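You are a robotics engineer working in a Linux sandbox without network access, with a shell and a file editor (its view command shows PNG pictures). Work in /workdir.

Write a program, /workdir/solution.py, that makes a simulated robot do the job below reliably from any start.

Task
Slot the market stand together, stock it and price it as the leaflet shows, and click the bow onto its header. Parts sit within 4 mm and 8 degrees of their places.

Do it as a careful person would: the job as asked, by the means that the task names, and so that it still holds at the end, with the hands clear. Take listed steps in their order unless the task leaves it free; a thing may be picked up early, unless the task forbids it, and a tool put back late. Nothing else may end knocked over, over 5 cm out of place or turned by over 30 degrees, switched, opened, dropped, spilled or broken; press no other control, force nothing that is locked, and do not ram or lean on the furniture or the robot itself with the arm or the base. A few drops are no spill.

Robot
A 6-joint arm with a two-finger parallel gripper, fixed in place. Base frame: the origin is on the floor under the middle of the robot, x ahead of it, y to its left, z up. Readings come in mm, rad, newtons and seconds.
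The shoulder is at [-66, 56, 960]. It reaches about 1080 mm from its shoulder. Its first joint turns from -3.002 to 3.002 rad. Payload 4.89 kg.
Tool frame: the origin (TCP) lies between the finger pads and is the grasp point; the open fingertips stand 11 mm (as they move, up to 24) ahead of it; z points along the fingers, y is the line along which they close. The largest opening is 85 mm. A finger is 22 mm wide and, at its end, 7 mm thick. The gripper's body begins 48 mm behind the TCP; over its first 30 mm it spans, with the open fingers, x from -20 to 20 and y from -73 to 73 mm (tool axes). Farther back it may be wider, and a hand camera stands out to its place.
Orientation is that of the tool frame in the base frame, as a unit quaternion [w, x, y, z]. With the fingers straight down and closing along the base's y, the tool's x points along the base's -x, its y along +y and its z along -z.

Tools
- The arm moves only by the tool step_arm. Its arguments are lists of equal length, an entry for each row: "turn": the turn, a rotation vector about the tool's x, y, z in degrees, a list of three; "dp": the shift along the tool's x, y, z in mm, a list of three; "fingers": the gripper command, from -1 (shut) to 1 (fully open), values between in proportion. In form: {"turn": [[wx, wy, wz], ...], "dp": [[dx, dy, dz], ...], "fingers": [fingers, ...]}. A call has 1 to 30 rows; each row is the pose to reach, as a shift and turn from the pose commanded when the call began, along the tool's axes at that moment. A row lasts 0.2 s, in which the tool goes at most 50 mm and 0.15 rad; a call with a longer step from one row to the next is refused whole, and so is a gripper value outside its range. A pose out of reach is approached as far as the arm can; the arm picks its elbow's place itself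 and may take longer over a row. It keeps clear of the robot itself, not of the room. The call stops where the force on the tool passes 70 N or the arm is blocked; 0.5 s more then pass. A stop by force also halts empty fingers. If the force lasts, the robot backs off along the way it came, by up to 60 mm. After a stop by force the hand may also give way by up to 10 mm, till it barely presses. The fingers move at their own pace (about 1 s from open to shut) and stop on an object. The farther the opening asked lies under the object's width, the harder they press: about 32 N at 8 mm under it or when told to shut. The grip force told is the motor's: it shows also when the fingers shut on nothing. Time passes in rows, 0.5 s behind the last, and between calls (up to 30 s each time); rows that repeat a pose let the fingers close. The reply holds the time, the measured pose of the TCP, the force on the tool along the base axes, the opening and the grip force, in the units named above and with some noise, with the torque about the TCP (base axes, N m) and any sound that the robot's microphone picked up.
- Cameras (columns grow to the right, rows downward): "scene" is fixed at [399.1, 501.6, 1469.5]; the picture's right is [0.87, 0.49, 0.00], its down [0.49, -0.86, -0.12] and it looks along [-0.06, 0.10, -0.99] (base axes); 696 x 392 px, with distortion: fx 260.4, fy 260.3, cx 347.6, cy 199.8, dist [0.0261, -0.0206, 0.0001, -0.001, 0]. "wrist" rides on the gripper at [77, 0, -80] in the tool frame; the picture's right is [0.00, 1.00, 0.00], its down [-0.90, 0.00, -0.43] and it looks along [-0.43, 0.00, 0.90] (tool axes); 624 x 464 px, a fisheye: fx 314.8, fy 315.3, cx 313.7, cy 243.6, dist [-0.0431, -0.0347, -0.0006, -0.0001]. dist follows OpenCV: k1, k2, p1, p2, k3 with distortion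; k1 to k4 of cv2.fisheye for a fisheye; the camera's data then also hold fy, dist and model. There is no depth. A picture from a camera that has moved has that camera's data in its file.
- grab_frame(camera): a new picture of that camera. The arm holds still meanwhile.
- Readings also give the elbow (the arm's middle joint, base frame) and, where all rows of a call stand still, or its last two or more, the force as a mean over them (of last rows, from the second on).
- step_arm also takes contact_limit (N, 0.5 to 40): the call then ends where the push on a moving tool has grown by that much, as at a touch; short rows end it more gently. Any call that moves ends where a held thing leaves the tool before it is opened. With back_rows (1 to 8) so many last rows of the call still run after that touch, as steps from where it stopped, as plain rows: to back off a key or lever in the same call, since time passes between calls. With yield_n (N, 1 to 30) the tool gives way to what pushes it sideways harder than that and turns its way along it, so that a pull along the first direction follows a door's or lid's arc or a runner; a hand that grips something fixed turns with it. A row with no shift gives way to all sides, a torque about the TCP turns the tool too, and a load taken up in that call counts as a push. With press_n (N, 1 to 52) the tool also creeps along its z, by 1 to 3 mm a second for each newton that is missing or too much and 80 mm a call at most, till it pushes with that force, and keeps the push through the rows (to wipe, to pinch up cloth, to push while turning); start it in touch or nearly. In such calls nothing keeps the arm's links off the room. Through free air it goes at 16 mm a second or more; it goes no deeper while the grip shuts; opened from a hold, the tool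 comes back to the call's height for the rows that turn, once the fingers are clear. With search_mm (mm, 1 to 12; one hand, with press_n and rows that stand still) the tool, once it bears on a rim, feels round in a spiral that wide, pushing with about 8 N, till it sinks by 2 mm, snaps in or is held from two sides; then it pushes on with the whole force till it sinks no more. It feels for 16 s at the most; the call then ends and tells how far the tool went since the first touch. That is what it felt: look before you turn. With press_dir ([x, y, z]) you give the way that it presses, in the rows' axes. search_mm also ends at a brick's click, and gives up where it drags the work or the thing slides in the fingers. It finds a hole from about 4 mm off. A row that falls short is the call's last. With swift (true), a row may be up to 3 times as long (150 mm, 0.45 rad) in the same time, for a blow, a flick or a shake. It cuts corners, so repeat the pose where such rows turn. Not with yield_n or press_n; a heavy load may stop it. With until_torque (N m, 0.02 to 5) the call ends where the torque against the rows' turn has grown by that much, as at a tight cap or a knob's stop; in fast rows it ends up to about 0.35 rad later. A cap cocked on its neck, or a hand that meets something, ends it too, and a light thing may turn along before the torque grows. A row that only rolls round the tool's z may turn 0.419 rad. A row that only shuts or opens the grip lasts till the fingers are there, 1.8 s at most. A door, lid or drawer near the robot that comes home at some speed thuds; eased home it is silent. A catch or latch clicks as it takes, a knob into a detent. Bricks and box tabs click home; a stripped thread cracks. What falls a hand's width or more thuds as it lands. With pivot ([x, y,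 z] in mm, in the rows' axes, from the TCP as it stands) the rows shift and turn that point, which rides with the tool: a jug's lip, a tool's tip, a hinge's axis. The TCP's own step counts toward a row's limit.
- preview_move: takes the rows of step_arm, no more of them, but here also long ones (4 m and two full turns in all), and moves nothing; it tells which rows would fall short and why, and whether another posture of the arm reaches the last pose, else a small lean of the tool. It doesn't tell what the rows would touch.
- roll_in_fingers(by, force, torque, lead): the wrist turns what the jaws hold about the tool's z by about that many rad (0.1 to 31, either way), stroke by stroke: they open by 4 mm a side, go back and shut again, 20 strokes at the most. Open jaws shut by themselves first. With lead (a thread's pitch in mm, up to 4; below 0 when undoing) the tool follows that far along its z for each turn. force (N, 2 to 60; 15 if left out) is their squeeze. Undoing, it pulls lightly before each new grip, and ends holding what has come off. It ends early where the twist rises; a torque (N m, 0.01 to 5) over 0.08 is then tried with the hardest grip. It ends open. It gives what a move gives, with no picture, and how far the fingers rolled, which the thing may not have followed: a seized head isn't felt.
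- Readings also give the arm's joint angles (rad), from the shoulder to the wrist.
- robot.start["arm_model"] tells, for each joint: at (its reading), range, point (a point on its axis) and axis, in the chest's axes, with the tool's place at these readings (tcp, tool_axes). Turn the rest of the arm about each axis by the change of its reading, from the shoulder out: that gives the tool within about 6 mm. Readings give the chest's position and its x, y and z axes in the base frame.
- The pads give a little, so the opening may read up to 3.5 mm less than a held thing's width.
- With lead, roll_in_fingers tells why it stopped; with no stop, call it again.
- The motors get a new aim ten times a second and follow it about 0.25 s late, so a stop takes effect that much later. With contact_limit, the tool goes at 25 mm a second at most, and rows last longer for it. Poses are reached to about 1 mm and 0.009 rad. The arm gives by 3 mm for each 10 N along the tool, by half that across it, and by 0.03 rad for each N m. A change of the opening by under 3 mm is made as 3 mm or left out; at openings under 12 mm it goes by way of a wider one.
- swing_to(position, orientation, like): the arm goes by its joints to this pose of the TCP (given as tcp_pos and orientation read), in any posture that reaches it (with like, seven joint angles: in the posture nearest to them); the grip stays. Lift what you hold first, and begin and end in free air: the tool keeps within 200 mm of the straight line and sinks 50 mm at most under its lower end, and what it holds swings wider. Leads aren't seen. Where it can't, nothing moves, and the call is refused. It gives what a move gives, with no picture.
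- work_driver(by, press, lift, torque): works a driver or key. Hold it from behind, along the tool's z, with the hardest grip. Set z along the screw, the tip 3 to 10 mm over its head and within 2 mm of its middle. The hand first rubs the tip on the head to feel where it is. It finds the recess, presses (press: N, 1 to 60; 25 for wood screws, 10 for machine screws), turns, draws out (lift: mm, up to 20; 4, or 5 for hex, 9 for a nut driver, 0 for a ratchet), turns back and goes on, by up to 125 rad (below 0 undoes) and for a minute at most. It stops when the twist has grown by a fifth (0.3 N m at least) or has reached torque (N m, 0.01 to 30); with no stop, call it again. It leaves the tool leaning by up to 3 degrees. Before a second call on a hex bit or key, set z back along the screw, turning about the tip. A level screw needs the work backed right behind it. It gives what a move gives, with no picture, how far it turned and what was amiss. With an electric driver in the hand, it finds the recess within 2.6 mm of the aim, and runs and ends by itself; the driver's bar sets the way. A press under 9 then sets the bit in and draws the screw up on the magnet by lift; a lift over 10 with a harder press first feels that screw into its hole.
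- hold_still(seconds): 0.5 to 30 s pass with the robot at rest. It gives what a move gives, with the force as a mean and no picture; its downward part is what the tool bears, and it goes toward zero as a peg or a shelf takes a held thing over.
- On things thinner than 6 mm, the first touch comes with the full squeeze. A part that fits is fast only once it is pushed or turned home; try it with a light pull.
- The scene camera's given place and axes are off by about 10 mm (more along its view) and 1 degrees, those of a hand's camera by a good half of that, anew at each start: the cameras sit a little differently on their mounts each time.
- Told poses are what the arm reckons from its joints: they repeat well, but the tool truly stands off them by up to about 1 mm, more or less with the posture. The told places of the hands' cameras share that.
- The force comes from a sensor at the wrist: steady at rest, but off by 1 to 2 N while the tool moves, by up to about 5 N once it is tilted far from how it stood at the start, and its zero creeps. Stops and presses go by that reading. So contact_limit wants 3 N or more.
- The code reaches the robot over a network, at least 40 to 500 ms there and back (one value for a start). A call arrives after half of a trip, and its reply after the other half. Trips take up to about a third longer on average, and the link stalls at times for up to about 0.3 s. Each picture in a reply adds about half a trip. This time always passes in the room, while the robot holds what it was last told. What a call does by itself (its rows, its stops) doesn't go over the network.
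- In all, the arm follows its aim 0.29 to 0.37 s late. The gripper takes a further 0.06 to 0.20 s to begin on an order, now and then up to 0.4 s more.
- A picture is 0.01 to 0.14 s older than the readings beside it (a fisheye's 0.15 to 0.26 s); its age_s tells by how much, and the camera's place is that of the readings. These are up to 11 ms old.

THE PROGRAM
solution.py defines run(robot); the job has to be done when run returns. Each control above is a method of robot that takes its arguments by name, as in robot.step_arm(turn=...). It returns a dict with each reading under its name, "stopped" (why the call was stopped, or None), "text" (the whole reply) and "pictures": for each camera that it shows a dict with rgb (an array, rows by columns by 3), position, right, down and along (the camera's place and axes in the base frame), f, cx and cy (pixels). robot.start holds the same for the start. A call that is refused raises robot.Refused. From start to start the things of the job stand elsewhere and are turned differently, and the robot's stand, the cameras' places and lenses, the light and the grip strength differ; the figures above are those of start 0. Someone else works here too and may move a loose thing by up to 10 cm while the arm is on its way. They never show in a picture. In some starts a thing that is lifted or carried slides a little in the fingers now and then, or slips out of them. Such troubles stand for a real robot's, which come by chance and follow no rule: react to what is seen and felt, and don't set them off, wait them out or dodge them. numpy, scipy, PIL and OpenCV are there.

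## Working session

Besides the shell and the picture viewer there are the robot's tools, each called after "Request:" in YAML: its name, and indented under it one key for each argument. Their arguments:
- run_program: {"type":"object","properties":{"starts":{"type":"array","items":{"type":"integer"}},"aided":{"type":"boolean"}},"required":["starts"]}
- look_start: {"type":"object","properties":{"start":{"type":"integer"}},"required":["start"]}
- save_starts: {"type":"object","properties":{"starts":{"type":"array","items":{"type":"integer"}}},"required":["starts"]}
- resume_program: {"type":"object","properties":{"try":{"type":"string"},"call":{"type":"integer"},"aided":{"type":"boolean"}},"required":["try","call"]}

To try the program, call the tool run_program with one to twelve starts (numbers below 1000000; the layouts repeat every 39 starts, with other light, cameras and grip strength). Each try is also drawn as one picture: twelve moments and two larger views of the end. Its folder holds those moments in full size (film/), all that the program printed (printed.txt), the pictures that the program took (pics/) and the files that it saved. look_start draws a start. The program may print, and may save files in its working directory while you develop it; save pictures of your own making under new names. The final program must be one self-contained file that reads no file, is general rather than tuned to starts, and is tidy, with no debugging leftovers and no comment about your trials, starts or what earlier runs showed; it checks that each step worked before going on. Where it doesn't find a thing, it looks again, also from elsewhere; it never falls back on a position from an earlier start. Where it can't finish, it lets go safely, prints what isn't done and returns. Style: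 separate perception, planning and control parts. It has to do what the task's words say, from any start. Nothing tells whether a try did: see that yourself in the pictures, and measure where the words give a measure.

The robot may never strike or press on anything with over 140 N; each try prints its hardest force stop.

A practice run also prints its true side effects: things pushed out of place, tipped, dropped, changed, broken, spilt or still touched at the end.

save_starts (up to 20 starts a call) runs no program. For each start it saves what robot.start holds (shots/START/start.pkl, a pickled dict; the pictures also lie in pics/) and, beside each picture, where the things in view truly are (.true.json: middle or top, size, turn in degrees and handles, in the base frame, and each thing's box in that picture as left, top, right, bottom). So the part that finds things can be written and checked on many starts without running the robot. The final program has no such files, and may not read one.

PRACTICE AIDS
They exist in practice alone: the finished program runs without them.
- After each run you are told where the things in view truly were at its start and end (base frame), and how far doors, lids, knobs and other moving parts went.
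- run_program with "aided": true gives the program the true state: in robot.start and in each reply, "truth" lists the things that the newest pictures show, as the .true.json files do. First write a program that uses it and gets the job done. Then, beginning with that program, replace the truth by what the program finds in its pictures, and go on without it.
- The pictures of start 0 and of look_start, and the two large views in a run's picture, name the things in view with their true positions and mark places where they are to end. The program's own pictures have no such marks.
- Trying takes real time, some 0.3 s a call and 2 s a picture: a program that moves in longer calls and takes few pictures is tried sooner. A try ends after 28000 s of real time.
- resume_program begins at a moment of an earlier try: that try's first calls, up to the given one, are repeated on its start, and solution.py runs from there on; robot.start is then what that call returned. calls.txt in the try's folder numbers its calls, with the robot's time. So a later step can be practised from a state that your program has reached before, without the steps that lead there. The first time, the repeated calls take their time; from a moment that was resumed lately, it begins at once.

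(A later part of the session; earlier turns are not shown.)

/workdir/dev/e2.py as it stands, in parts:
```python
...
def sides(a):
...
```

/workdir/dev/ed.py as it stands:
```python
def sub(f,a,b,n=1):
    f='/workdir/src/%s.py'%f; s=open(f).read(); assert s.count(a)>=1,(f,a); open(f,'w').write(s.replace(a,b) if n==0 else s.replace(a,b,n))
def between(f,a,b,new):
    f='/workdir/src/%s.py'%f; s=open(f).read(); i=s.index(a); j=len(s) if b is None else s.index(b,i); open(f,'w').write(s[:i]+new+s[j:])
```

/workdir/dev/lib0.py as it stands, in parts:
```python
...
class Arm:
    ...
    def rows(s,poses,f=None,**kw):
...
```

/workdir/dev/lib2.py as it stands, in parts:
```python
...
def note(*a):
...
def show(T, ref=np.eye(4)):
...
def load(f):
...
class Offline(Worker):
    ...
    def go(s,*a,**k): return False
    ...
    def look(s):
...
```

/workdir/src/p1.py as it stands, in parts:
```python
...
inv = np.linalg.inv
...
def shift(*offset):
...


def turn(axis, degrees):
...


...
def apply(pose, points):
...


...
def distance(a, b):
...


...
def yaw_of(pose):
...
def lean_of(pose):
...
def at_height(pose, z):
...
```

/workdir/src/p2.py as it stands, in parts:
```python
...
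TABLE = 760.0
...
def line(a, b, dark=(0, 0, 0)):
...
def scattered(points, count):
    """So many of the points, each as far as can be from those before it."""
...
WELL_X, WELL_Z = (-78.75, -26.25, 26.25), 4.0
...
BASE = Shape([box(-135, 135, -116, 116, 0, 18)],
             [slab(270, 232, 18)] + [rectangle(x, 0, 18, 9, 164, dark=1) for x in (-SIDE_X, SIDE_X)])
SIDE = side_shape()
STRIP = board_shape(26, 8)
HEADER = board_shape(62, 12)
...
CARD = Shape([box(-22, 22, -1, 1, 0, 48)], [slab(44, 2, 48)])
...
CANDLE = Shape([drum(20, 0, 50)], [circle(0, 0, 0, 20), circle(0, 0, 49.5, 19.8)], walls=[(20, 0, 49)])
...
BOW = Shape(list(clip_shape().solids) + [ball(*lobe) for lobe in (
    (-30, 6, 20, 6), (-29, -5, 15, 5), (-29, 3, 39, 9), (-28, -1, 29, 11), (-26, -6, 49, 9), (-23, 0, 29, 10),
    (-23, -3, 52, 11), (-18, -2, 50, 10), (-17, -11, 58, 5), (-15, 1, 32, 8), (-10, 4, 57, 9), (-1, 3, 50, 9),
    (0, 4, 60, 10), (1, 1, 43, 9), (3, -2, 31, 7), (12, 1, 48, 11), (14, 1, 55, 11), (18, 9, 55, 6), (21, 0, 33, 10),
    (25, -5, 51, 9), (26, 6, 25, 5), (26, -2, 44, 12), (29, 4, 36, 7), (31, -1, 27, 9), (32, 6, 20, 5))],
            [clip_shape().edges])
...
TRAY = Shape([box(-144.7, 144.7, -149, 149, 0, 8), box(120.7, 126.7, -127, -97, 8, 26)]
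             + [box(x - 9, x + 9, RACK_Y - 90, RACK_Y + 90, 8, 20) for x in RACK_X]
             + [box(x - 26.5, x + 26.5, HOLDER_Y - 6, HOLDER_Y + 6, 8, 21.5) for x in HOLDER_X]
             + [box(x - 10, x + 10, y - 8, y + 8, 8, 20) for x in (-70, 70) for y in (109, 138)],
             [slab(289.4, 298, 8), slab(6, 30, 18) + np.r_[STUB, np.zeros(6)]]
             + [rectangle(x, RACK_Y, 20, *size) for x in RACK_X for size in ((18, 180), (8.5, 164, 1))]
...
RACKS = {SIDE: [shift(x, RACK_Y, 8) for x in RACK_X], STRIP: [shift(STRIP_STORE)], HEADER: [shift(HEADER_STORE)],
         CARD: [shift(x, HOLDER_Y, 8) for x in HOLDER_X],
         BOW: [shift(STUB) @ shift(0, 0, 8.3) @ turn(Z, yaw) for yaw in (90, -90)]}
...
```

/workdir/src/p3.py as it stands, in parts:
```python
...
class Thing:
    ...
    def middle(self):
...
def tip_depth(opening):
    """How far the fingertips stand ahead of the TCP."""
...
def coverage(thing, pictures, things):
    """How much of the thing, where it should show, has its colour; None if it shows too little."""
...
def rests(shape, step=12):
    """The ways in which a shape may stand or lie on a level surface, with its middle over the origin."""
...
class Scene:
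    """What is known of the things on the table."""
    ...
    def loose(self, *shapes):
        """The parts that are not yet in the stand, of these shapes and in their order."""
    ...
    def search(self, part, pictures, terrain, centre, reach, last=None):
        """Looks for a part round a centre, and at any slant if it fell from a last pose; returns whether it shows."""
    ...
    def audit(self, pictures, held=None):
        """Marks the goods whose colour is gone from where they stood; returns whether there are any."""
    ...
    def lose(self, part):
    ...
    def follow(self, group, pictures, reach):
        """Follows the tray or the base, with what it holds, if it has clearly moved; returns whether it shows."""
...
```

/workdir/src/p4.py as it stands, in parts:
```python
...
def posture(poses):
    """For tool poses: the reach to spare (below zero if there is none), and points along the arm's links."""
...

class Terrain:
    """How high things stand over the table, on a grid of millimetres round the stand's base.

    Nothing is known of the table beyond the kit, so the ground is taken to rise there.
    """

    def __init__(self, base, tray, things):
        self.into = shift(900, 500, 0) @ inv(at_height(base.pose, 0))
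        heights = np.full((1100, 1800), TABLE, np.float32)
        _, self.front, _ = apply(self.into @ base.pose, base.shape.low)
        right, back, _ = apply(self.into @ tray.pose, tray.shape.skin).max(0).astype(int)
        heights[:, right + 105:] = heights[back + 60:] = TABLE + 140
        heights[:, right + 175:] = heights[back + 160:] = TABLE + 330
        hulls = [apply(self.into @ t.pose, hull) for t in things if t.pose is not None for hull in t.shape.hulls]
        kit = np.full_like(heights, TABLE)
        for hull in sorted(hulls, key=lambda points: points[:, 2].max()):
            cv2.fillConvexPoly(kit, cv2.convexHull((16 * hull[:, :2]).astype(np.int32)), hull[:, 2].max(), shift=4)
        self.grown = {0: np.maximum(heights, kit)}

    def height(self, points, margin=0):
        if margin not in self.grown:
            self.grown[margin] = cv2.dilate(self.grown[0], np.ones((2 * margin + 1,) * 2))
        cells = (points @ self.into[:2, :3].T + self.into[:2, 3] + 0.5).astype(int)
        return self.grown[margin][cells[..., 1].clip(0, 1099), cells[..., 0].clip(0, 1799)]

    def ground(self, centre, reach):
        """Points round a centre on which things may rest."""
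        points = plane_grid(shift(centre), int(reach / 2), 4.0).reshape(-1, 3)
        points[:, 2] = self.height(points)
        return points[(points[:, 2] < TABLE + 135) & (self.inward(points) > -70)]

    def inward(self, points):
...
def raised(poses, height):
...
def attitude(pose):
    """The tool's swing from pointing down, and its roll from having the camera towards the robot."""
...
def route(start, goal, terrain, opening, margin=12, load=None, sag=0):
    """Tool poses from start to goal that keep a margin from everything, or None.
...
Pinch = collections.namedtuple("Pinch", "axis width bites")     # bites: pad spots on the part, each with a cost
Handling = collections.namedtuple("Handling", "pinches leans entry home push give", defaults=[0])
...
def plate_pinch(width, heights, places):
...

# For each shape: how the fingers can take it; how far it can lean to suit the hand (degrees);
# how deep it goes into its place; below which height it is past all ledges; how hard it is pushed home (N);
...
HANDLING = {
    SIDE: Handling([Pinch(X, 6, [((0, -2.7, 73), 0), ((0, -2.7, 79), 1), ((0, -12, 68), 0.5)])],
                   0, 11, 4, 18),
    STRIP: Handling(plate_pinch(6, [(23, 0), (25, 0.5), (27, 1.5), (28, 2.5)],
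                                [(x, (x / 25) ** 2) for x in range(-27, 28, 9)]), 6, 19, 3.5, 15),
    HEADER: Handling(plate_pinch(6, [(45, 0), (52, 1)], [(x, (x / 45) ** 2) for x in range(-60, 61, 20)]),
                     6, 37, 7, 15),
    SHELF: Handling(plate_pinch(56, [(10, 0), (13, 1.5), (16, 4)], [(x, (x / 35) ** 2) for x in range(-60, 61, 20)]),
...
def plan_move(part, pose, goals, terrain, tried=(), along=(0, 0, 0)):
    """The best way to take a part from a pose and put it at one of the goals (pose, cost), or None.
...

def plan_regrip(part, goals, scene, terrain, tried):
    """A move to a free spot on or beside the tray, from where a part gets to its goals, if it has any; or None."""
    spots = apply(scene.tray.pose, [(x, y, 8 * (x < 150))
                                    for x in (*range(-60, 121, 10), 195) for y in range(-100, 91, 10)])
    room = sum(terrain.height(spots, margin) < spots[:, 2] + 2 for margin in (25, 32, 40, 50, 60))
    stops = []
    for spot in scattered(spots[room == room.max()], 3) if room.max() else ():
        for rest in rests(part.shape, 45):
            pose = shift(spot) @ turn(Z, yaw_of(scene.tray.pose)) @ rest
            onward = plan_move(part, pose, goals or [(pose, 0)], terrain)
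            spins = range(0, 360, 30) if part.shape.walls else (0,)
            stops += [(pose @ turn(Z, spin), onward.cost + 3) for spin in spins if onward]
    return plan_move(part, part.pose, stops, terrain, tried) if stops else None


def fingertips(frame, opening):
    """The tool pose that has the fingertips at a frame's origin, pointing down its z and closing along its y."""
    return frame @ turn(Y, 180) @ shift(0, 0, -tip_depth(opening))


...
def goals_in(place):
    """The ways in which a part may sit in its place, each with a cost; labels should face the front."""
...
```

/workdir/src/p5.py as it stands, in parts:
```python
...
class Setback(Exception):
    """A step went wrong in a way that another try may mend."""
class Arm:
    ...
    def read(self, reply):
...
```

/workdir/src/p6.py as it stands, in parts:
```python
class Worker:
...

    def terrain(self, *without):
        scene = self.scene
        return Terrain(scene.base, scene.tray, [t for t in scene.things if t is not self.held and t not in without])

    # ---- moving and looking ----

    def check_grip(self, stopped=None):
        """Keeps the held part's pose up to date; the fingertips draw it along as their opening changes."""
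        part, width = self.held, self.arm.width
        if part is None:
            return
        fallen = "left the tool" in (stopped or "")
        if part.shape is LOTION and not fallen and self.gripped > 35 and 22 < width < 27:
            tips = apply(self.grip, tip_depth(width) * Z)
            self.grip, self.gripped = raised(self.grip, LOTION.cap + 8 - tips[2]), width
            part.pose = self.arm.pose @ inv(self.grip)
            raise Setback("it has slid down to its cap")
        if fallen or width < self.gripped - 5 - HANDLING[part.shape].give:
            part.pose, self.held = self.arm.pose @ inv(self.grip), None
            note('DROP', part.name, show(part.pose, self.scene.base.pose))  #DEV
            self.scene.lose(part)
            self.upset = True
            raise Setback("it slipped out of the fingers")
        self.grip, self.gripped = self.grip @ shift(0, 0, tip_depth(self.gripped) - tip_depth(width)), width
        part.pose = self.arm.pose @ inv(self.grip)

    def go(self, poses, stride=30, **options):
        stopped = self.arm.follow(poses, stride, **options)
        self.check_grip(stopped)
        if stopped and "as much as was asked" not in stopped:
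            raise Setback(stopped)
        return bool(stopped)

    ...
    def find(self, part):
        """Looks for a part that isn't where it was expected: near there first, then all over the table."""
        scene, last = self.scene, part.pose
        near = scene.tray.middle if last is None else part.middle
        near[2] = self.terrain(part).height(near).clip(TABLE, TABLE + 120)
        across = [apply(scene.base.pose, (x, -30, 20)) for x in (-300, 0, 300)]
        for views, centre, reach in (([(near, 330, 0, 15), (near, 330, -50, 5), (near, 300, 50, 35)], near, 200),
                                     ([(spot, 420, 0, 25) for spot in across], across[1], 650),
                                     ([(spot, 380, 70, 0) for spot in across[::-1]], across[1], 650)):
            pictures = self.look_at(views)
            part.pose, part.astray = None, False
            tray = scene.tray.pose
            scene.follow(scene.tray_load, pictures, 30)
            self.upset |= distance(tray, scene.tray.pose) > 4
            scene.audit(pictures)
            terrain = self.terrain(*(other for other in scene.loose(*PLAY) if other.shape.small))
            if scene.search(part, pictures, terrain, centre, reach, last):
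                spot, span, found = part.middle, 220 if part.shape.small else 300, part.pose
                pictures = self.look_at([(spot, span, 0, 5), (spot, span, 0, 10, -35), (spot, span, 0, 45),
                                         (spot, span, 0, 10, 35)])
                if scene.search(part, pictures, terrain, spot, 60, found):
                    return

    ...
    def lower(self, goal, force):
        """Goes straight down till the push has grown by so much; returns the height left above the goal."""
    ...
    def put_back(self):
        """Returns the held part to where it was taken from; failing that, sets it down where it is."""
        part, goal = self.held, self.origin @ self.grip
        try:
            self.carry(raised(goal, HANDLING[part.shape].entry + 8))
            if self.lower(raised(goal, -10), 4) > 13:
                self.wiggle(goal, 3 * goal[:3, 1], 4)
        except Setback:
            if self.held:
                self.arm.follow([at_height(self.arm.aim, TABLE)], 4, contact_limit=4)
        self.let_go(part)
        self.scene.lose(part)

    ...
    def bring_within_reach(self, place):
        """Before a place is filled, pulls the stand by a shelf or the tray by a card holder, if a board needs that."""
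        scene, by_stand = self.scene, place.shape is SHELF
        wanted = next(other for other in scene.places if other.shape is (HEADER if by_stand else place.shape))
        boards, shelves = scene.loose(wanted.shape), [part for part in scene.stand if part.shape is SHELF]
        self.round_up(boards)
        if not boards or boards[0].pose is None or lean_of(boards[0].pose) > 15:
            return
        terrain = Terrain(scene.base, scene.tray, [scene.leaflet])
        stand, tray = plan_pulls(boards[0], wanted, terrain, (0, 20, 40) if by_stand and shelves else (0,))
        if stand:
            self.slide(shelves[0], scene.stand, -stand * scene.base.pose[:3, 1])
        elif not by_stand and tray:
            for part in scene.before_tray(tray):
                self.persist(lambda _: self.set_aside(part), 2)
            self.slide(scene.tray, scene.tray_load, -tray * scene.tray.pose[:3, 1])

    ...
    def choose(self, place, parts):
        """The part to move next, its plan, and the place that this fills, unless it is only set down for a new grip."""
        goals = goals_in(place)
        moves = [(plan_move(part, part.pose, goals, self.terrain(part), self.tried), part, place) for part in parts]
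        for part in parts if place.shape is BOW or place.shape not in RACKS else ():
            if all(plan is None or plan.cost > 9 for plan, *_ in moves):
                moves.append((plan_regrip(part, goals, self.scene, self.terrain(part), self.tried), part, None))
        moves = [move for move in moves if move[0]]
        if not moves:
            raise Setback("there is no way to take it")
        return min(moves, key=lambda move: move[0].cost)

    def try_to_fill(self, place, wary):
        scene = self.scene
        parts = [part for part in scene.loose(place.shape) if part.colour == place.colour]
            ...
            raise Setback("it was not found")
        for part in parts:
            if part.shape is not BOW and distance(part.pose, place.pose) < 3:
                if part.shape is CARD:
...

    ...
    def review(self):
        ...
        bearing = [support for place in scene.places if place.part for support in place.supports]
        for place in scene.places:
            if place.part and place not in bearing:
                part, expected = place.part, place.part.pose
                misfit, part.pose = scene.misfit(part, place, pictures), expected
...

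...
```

```bash
cd /workdir && python3 - <<'EOF'
exec(open('/workdir/dev/ed.py').read())
between('p6','    def terrain(self, *without):','    def go(self, poses','''    def terrain(self, *without):
        scene = self.scene
        return Terrain(scene, [thing for thing in scene.things if thing is not self.held and thing not in without])

    # ---- moving and looking ----

    def check_grip(self, stopped=None):
        """Keeps the held part's pose up to date; the fingertips draw it along as their opening changes."""
        part, width = self.held, self.arm.width
        if part is None:
            return
        if "left the tool" in (stopped or "") or width < self.gripped - 5 - HANDLING[part.shape].give:
            raise Setback("it has slid in the fingers" if self.caught() else "it slipped out of the fingers")
        self.grip, self.gripped = self.grip @ shift(0, 0, tip_depth(self.gripped) - tip_depth(width)), width
        part.pose = self.arm.pose @ inv(self.grip)

    def caught(self):
        """Whether the fingers have got hold of a slipping part again; if so, it is taken to hang by its top."""
        arm, part = self.arm, self.held
        part.pose, self.held, self.upset = arm.pose @ inv(self.grip), None, True
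        note('DROP', part.name, show(part.pose, self.scene.base.pose))  #DEV
        arm.rows([arm.aim] * 4)
        if arm.width < 1.2 or part.shape is BOW and (coverage(part, [self.look()], self.scene.things) or 0) < 0.4:
            self.scene.lose(part)
            return False
        above = apply(part.pose, part.shape.skin)[:, 2].max() - apply(arm.pose, tip_depth(arm.width) * Z)[2]
        part.pose = raised(part.pose, -np.clip(above - 12, 0, 35))
        self.held, self.grip, self.gripped = part, inv(part.pose) @ arm.pose, arm.width
        return True

''')
sub('p6','''            if self.lower(raised(goal, -10), 4) > 13:''','''            if self.lower(raised(goal, -35), 4) > 38:''')
sub('p6','terrain = Terrain(scene.base, scene.tray, [scene.leaflet])','terrain = Terrain(scene, [scene.leaflet])')
sub('p6','''            part.pose, part.astray = None, False
            tray = scene.tray.pose
            scene.follow(scene.tray_load, pictures, 30)
            self.upset |= distance(tray, scene.tray.pose) > 4
            scene.audit(pictures)
''','''            tray = scene.tray.pose
            scene.follow(scene.tray_load, pictures, 30)
            self.upset |= distance(tray, scene.tray.pose) > 4
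            scene.audit(pictures, part)
            part.pose, part.astray = None, False
''')
sub('p6','''        for part in parts if place.shape is BOW or place.shape not in RACKS else ():
            if all''','''        for part in parts:
            if all''')
sub('p6','''        for place in scene.places:
            if place.part and place not in bearing:
''','''        cover = self.terrain(*scene.stand)
        for place in scene.places:
            if place.part and place not in bearing and cover.height(place.part.middle) < place.part.middle[2]:
''')
between('p4','class Terrain:','    def height(self','''class Terrain:
    """How high things stand over the table, on a grid of millimetres round the stand's base.

    Nothing is known of the table beyond the kit, so the ground is taken to rise there, except round a fallen board.
    """

    def __init__(self, scene, things):
        self.into = shift(900, 500, 0) @ inv(at_height(scene.base.pose, 0))
        heights = np.full((1100, 1800), TABLE, np.float32)
        _, self.front, _ = apply(self.into @ scene.base.pose, BASE.low)
        right, back, _ = apply(self.into @ scene.tray.pose, TRAY.skin).max(0).astype(int)
        heights[:, right + 105:] = heights[back + 60:] = TABLE + 140
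        for board in scene.loose(STRIP, HEADER):
            if board.pose is not None and lean_of(board.pose) > 45:
                ends = apply(self.into @ board.pose, board.shape.middle + np.outer((-100, 100), X))
                cv2.line(heights, *ends[:, :2].astype(int).tolist(), TABLE, 170)
        heights[:, right + 175:] = heights[back + 160:] = TABLE + 330
        hulls = [apply(self.into @ t.pose, hull) for t in things if t.pose is not None for hull in t.shape.hulls]
        kit = np.full_like(heights, TABLE)
        for hull in sorted(hulls, key=lambda points: points[:, 2].max()):
            cv2.fillConvexPoly(kit, cv2.convexHull((16 * hull[:, :2]).astype(np.int32)), hull[:, 2].max(), shift=4)
        self.grown = {0: np.maximum(heights, kit)}

''')
sub('p4','''# For each shape: how the fingers''','''def edge_pinch(height):
    """For a lying board: by its long edges, with the fingertips past its underside or just short of it."""
    return [Pinch(Z, height, [((x, y, height / 2), (x / 40) ** 2 + abs(y) / 4)
                              for x in range(-90, 91, 15) for y in (-7.7, -4, 4, 7.7)])]


# For each shape: how the fingers''')
sub('p4','''for x in range(-27, 28, 9)]), 6, 19, 3.5, 15),''','''for x in range(-27, 28, 9)]) + edge_pinch(26), 6, 19, 3.5, 15),''')
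sub('p4','''    HEADER: Handling(plate_pinch(6, [(45, 0), (52, 1)], [(x, (x / 45) ** 2) for x in range(-60, 61, 20)]),
                     6, 37, 7, 15),''','''    HEADER: Handling(plate_pinch(6, [(45, 0), (52, 1), (10, 5)], [(x, (x / 45) ** 2) for x in range(-60, 61, 20)])
                     + edge_pinch(62), 6, 37, 7, 15),''')
between('p4','def plan_regrip','def fingertips','''def free_rests(shape, scene, terrain):
    """Poses in which a shape may stand or lie on or beside the tray, with room round it."""
    spots = apply(scene.tray.pose, [(x, y, 8 * (x < 150))
                                    for x in (*range(-60, 121, 10), 195) for y in range(-100, 91, 10)])
    room = sum(terrain.height(spots, margin) < spots[:, 2] + 2 for margin in (25, 32, 40, 50, 60))
    return [shift(spot) @ turn(Z, yaw_of(scene.tray.pose)) @ rest
            for spot in scattered(spots[room == room.max()], 3) for rest in rests(shape, 45) if room.max()]


def high_rests(board, scene):
    """Poses in which a board may lie with room for a finger under it: on the candles, or across the bare sides."""
    candles = [place for place in scene.places if place.shape is CANDLE]
    [shelf], spots = candles[0].supports, []
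    if all(place.part for place in candles):
        spots = [((a + b) / 2, -8, WELL_Z + CANDLE.high[2]) for a, b in zip(WELL_X, WELL_X[1:])]
    elif shelf.part is None and all(side.part for side in shelf.supports):
        spots = [(0, 0, 12)]
    return [shelf.pose @ shift(spot) @ rest for spot in spots for rest in rests(board, 180)]


def plan_regrip(part, goals, scene, terrain, tried):
    """A move to a resting pose from where a part gets to its goals, if it has any; or None.

    A board that stands on its head has to be laid down first, whichever way round.
    """
    if part.shape in (SIDE, CARD) and goals:
        return None
    high, stops = goals and part.shape in (STRIP, HEADER), []
    for pose in high_rests(part.shape, scene) if high else free_rests(part.shape, scene, terrain):
        onward = plan_move(part, pose, goals or [(pose, 0)], terrain)
        spins = range(0, 360, 30) if part.shape.walls else (0,)
        stops += [(pose @ turn(Z, spin), onward.cost + 3) for spin in spins if onward]
        stops += [(pose, 20)] * bool(high and not onward and lean_of(part.pose) > 120)
    return plan_move(part, part.pose, stops, terrain, tried) if stops else None


''')
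EOF
cat > dev/u5.py <<'EOF'
exec(open('/workdir/dev/lib2.py').read())
def restore(f):
    d=pickle.load(open(f,'rb')); d=d.get('state',d); c=Scene(); c.camera.mount,c.camera.white=d['mount'],d['white']
    for t,p in zip(c.things,d['poses']): t.pose=p
    for p,k in zip(c.places,d['placed']): p.part=None if k is None else c.parts[k]
    return c
def state_at(run,name):
    import re
    k=int(re.search(r'FILL %s after call (\d+)'%name,open(run+'/log.txt').read()).group(1)); return restore(run+'/s%04d.pkl'%k)
def desc(p,pose): return p and 'cost %.1f tip %s w%d open %.0f att %s->%s'%(p.cost,apply(p.grip,[0,0,tip_depth(p.width)]).round(),p.width,p.opening,attitude(pose@p.grip).round(),attitude(p.goal@p.grip).round())
def routed(c,part,pose,p,T):
    a=raised(pose@p.grip,16); o=raised(p.goal@p.grip,HANDLING[part.shape].entry+18); o=o if posture(o)[0]>4 else raised(o,-10)
    for sag in (14,7,0):
        r=route(a,o,T,p.width,5,apply(inv(p.grip),part.shape.skin),sag)
        if r is not None: return 'route %d top %.0f'%(len(r),r[:,2,3].max())
    return 'NO ROUTE'
if __name__=='__main__' and len(sys.argv)>1:
  for run in sys.argv[1:]:
    for name,shape,rel in (('header',HEADER,shift(-150,155,3)@turn(X,-90)),('name strip',STRIP,shift(-300,-30,21)@turn(X,90))):
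        c=state_at(run,name); part=c.loose(shape)[0]; place=next(p for p in c.places if p.shape is shape)
        part.pose=c.tray.pose@rel if shape is HEADER else c.tray.pose@shift(-150,160,3)@turn(X,-90)
        T=Terrain(c,[t for t in c.things if t is not part]); t=time.time()
        p=plan_regrip(part,goals_in(place),c,T,[]); print(run[-6:],name,'r=%.0f'%np.hypot(*part.middle[:2]),desc(p,part.pose),p and routed(c,part,part.pose,p,T),'%.1fs'%(time.time()-t))
        if p: q=plan_move(part,p.goal,goals_in(place),T); print('      then',desc(q,p.goal),routed(c,part,p.goal,q,T))
EOF
python3 dev/u5.py runs/063_start300133 runs/063_start300174 runs/063_start300217 runs/063_start300093 runs/063_start300258 runs/063_start300316 2>&1 | cut -c1-200
```

```text
300133 header r=924 None None 7.3s
300133 name strip r=911 None None 1.1s
300174 header r=1035 None None 2.9s
300174 name strip r=1020 None None 0.2s
300217 header r=903 None None 6.2s
300217 name strip r=890 None None 0.2s
300093 header r=1013 None None 3.2s
300093 name strip r=1000 None None 0.2s
300258 header r=876 cost 57.9 tip [-78.   1.  31.] w62 open 76 att [ 3. 20. 99.]->[ -3. -20. -80.] route 61 top 1047 7.3s
      then cost 33.2 tip [85.  3. 31.] w62 open 68 att [-14. -32. -67.]->[79. 42. 62.] route 59 top 1111
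300258 name strip r=863 None None 0.2s
300316 header r=961 None None 3.1s
300316 name strip r=954 None None 0.2s
```

```bash
cd /workdir && ls && ls src dev && wc -l src/* && diff -r src src_bak_063 | head -400
```

```text
dev
keep
pics
runs
shots
solution.py
src
src_bak_034
src_bak_037
src_bak_039
src_bak_044
src_bak_045
src_bak_053
src_bak_060
src_bak_063
start0
view
dev:
balls.npy
balls.py
bowsdf.npy
cal0.py
cams.pkl
carve.py
cols.pkl
crop.py
dims.py
e1.py
e2.py
e3.py
e4.py
e5.py
ed.py
ends.py
filmends.py
final.sh
lay.py
lib0.py
lib1.py
lib2.py
m16.npy
measure.py
mk.sh
mm.py
mont.py
mount16.npy
n1.py
pm.py
reach.py
rec.py
sum.py
t1.py
t10.py
t11.py
t12.py
t13.py
t14.py
t15.py
t16.py
t17.py
t18.py
t19.py
t2.py
t20.py
t21.py
t22.py
t23.py
t24.py
t25.py
t26.py
t27.py
t28.py
t29.py
t3.py
t30.py
t31.py
t32.py
t33.py
t34.py
t35.py
t36.py
t37.py
t38.py
t39.py
t4.py
t40.py
t41.py
t42.py
t43.py
t5.py
t50.py
t6.py
t60.py
t61.py
t62.py
t63.py
t7.py
t8.py
t9.py
track.py
tray16.npy
tv.py
u1.py
u2.py
u3.py
u4.py
u5.py
vw.py
x1.py
x_card.py
x_card2.py
x_card3.py
x_retry.py
x_side.py

src:
p1.py
p2.py
p3.py
p4.py
p5.py
p6.py
    87 src/p1.py
   276 src/p2.py
   695 src/p3.py
   437 src/p4.py
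    65 src/p5.py
   646 src/p6.py
  2206 total
diff -r src/p4.py src_bak_063/p4.py
50c50
<     Nothing is known of the table beyond the kit, so the ground is taken to rise there, except round a fallen board.
---
>     Nothing is known of the table beyond the kit, so the ground is taken to rise there.
53,54c53,54
<     def __init__(self, scene, things):
<         self.into = shift(900, 500, 0) @ inv(at_height(scene.base.pose, 0))
---
>     def __init__(self, base, tray, things):
>         self.into = shift(900, 500, 0) @ inv(at_height(base.pose, 0))
56,57c56,57
<         _, self.front, _ = apply(self.into @ scene.base.pose, BASE.low)
<         right, back, _ = apply(self.into @ scene.tray.pose, TRAY.skin).max(0).astype(int)
---
>         _, self.front, _ = apply(self.into @ base.pose, base.shape.low)
>         right, back, _ = apply(self.into @ tray.pose, tray.shape.skin).max(0).astype(int)
59,62d58
<         for board in scene.loose(STRIP, HEADER):
<             if board.pose is not None and lean_of(board.pose) > 45:
<                 ends = apply(self.into @ board.pose, board.shape.middle + np.outer((-100, 100), X))
<                 cv2.line(heights, *ends[:, :2].astype(int).tolist(), TABLE, 170)
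218,223d213
< def edge_pinch(height):
<     """For a lying board: by its long edges, with the fingertips past its underside or just short of it."""
<     return [Pinch(Z, height, [((x, y, height / 2), (x / 40) ** 2 + abs(y) / 4)
<                               for x in range(-90, 91, 15) for y in (-7.7, -4, 4, 7.7)])]
< 
< 
231,233c221,223
<                                 [(x, (x / 25) ** 2) for x in range(-27, 28, 9)]) + edge_pinch(26), 6, 19, 3.5, 15),
<     HEADER: Handling(plate_pinch(6, [(45, 0), (52, 1), (10, 5)], [(x, (x / 45) ** 2) for x in range(-60, 61, 20)])
<                      + edge_pinch(62), 6, 37, 7, 15),
---
>                                 [(x, (x / 25) ** 2) for x in range(-27, 28, 9)]), 6, 19, 3.5, 15),
>     HEADER: Handling(plate_pinch(6, [(45, 0), (52, 1)], [(x, (x / 45) ** 2) for x in range(-60, 61, 20)]),
>                      6, 37, 7, 15),
337,338c327,328
< def free_rests(shape, scene, terrain):
<     """Poses in which a shape may stand or lie on or beside the tray, with room round it."""
---
> def plan_regrip(part, goals, scene, terrain, tried):
>     """A move to a free spot on or beside the tray, from where a part gets to its goals, if it has any; or None."""
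342,369c332,338
<     return [shift(spot) @ turn(Z, yaw_of(scene.tray.pose)) @ rest
<             for spot in scattered(spots[room == room.max()], 3) for rest in rests(shape, 45) if room.max()]
< 
< 
< def high_rests(board, scene):
<     """Poses in which a board may lie with room for a finger under it: on the candles, or across the bare sides."""
<     candles = [place for place in scene.places if place.shape is CANDLE]
<     [shelf], spots = candles[0].supports, []
<     if all(place.part for place in candles):
<         spots = [((a + b) / 2, -8, WELL_Z + CANDLE.high[2]) for a, b in zip(WELL_X, WELL_X[1:])]
<     elif shelf.part is None and all(side.part for side in shelf.supports):
<         spots = [(0, 0, 12)]
<     return [shelf.pose @ shift(spot) @ rest for spot in spots for rest in rests(board, 180)]
< 
< 
< def plan_regrip(part, goals, scene, terrain, tried):
<     """A move to a resting pose from where a part gets to its goals, if it has any; or None.
< 
<     A board that stands on its head has to be laid down first, whichever way round.
<     """
<     if part.shape in (SIDE, CARD) and goals:
<         return None
<     high, stops = goals and part.shape in (STRIP, HEADER), []
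<     for pose in high_rests(part.shape, scene) if high else free_rests(part.shape, scene, terrain):
<         onward = plan_move(part, pose, goals or [(pose, 0)], terrain)
<         spins = range(0, 360, 30) if part.shape.walls else (0,)
<         stops += [(pose @ turn(Z, spin), onward.cost + 3) for spin in spins if onward]
<         stops += [(pose, 20)] * bool(high and not onward and lean_of(part.pose) > 120)
---
>     stops = []
>     for spot in scattered(spots[room == room.max()], 3) if room.max() else ():
>         for rest in rests(part.shape, 45):
>             pose = shift(spot) @ turn(Z, yaw_of(scene.tray.pose)) @ rest
>             onward = plan_move(part, pose, goals or [(pose, 0)], terrain)
>             spins = range(0, 360, 30) if part.shape.walls else (0,)
>             stops += [(pose @ turn(Z, spin), onward.cost + 3) for spin in spins if onward]
diff -r src/p6.py src_bak_063/p6.py
11c11
<         return Terrain(scene, [thing for thing in scene.things if thing is not self.held and thing not in without])
---
>         return Terrain(scene.base, scene.tray, [t for t in scene.things if t is not self.held and t not in without])
20,21c20,31
<         if "left the tool" in (stopped or "") or width < self.gripped - 5 - HANDLING[part.shape].give:
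<             raise Setback("it has slid in the fingers" if self.caught() else "it slipped out of the fingers")
---
>         fallen = "left the tool" in (stopped or "")
>         if part.shape is LOTION and not fallen and self.gripped > 35 and 22 < width < 27:
>             tips = apply(self.grip, tip_depth(width) * Z)
>             self.grip, self.gripped = raised(self.grip, LOTION.cap + 8 - tips[2]), width
>             part.pose = self.arm.pose @ inv(self.grip)
>             raise Setback("it has slid down to its cap")
>         if fallen or width < self.gripped - 5 - HANDLING[part.shape].give:
>             part.pose, self.held = self.arm.pose @ inv(self.grip), None
>             note('DROP', part.name, show(part.pose, self.scene.base.pose))  #DEV
>             self.scene.lose(part)
>             self.upset = True
>             raise Setback("it slipped out of the fingers")
25,38d34
<     def caught(self):
<         """Whether the fingers have got hold of a slipping part again; if so, it is taken to hang by its top."""
<         arm, part = self.arm, self.held
<         part.pose, self.held, self.upset = arm.pose @ inv(self.grip), None, True
<         note('DROP', part.name, show(part.pose, self.scene.base.pose))  #DEV
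<         arm.rows([arm.aim] * 4)
<         if arm.width < 1.2 or part.shape is BOW and (coverage(part, [self.look()], self.scene.things) or 0) < 0.4:
<             self.scene.lose(part)
<             return False
<         above = apply(part.pose, part.shape.skin)[:, 2].max() - apply(arm.pose, tip_depth(arm.width) * Z)[2]
<         part.pose = raised(part.pose, -np.clip(above - 12, 0, 35))
<         self.held, self.grip, self.gripped = part, inv(part.pose) @ arm.pose, arm.width
<         return True
< 
185a182
>             part.pose, part.astray = None, False
189,190c186
<             scene.audit(pictures, part)
<             part.pose, part.astray = None, False
---
>             scene.audit(pictures)
334c330
<             if self.lower(raised(goal, -35), 4) > 38:
---
>             if self.lower(raised(goal, -10), 4) > 13:
470c466
<         terrain = Terrain(scene, [scene.leaflet])
---
>         terrain = Terrain(scene.base, scene.tray, [scene.leaflet])
542c538
<         for part in parts:
---
>         for part in parts if place.shape is BOW or place.shape not in RACKS else ():
612d607
<         cover = self.terrain(*scene.stand)
614c609
<             if place.part and place not in bearing and cover.height(place.part.middle) < place.part.middle[2]:
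---
>             if place.part and place not in bearing:
```

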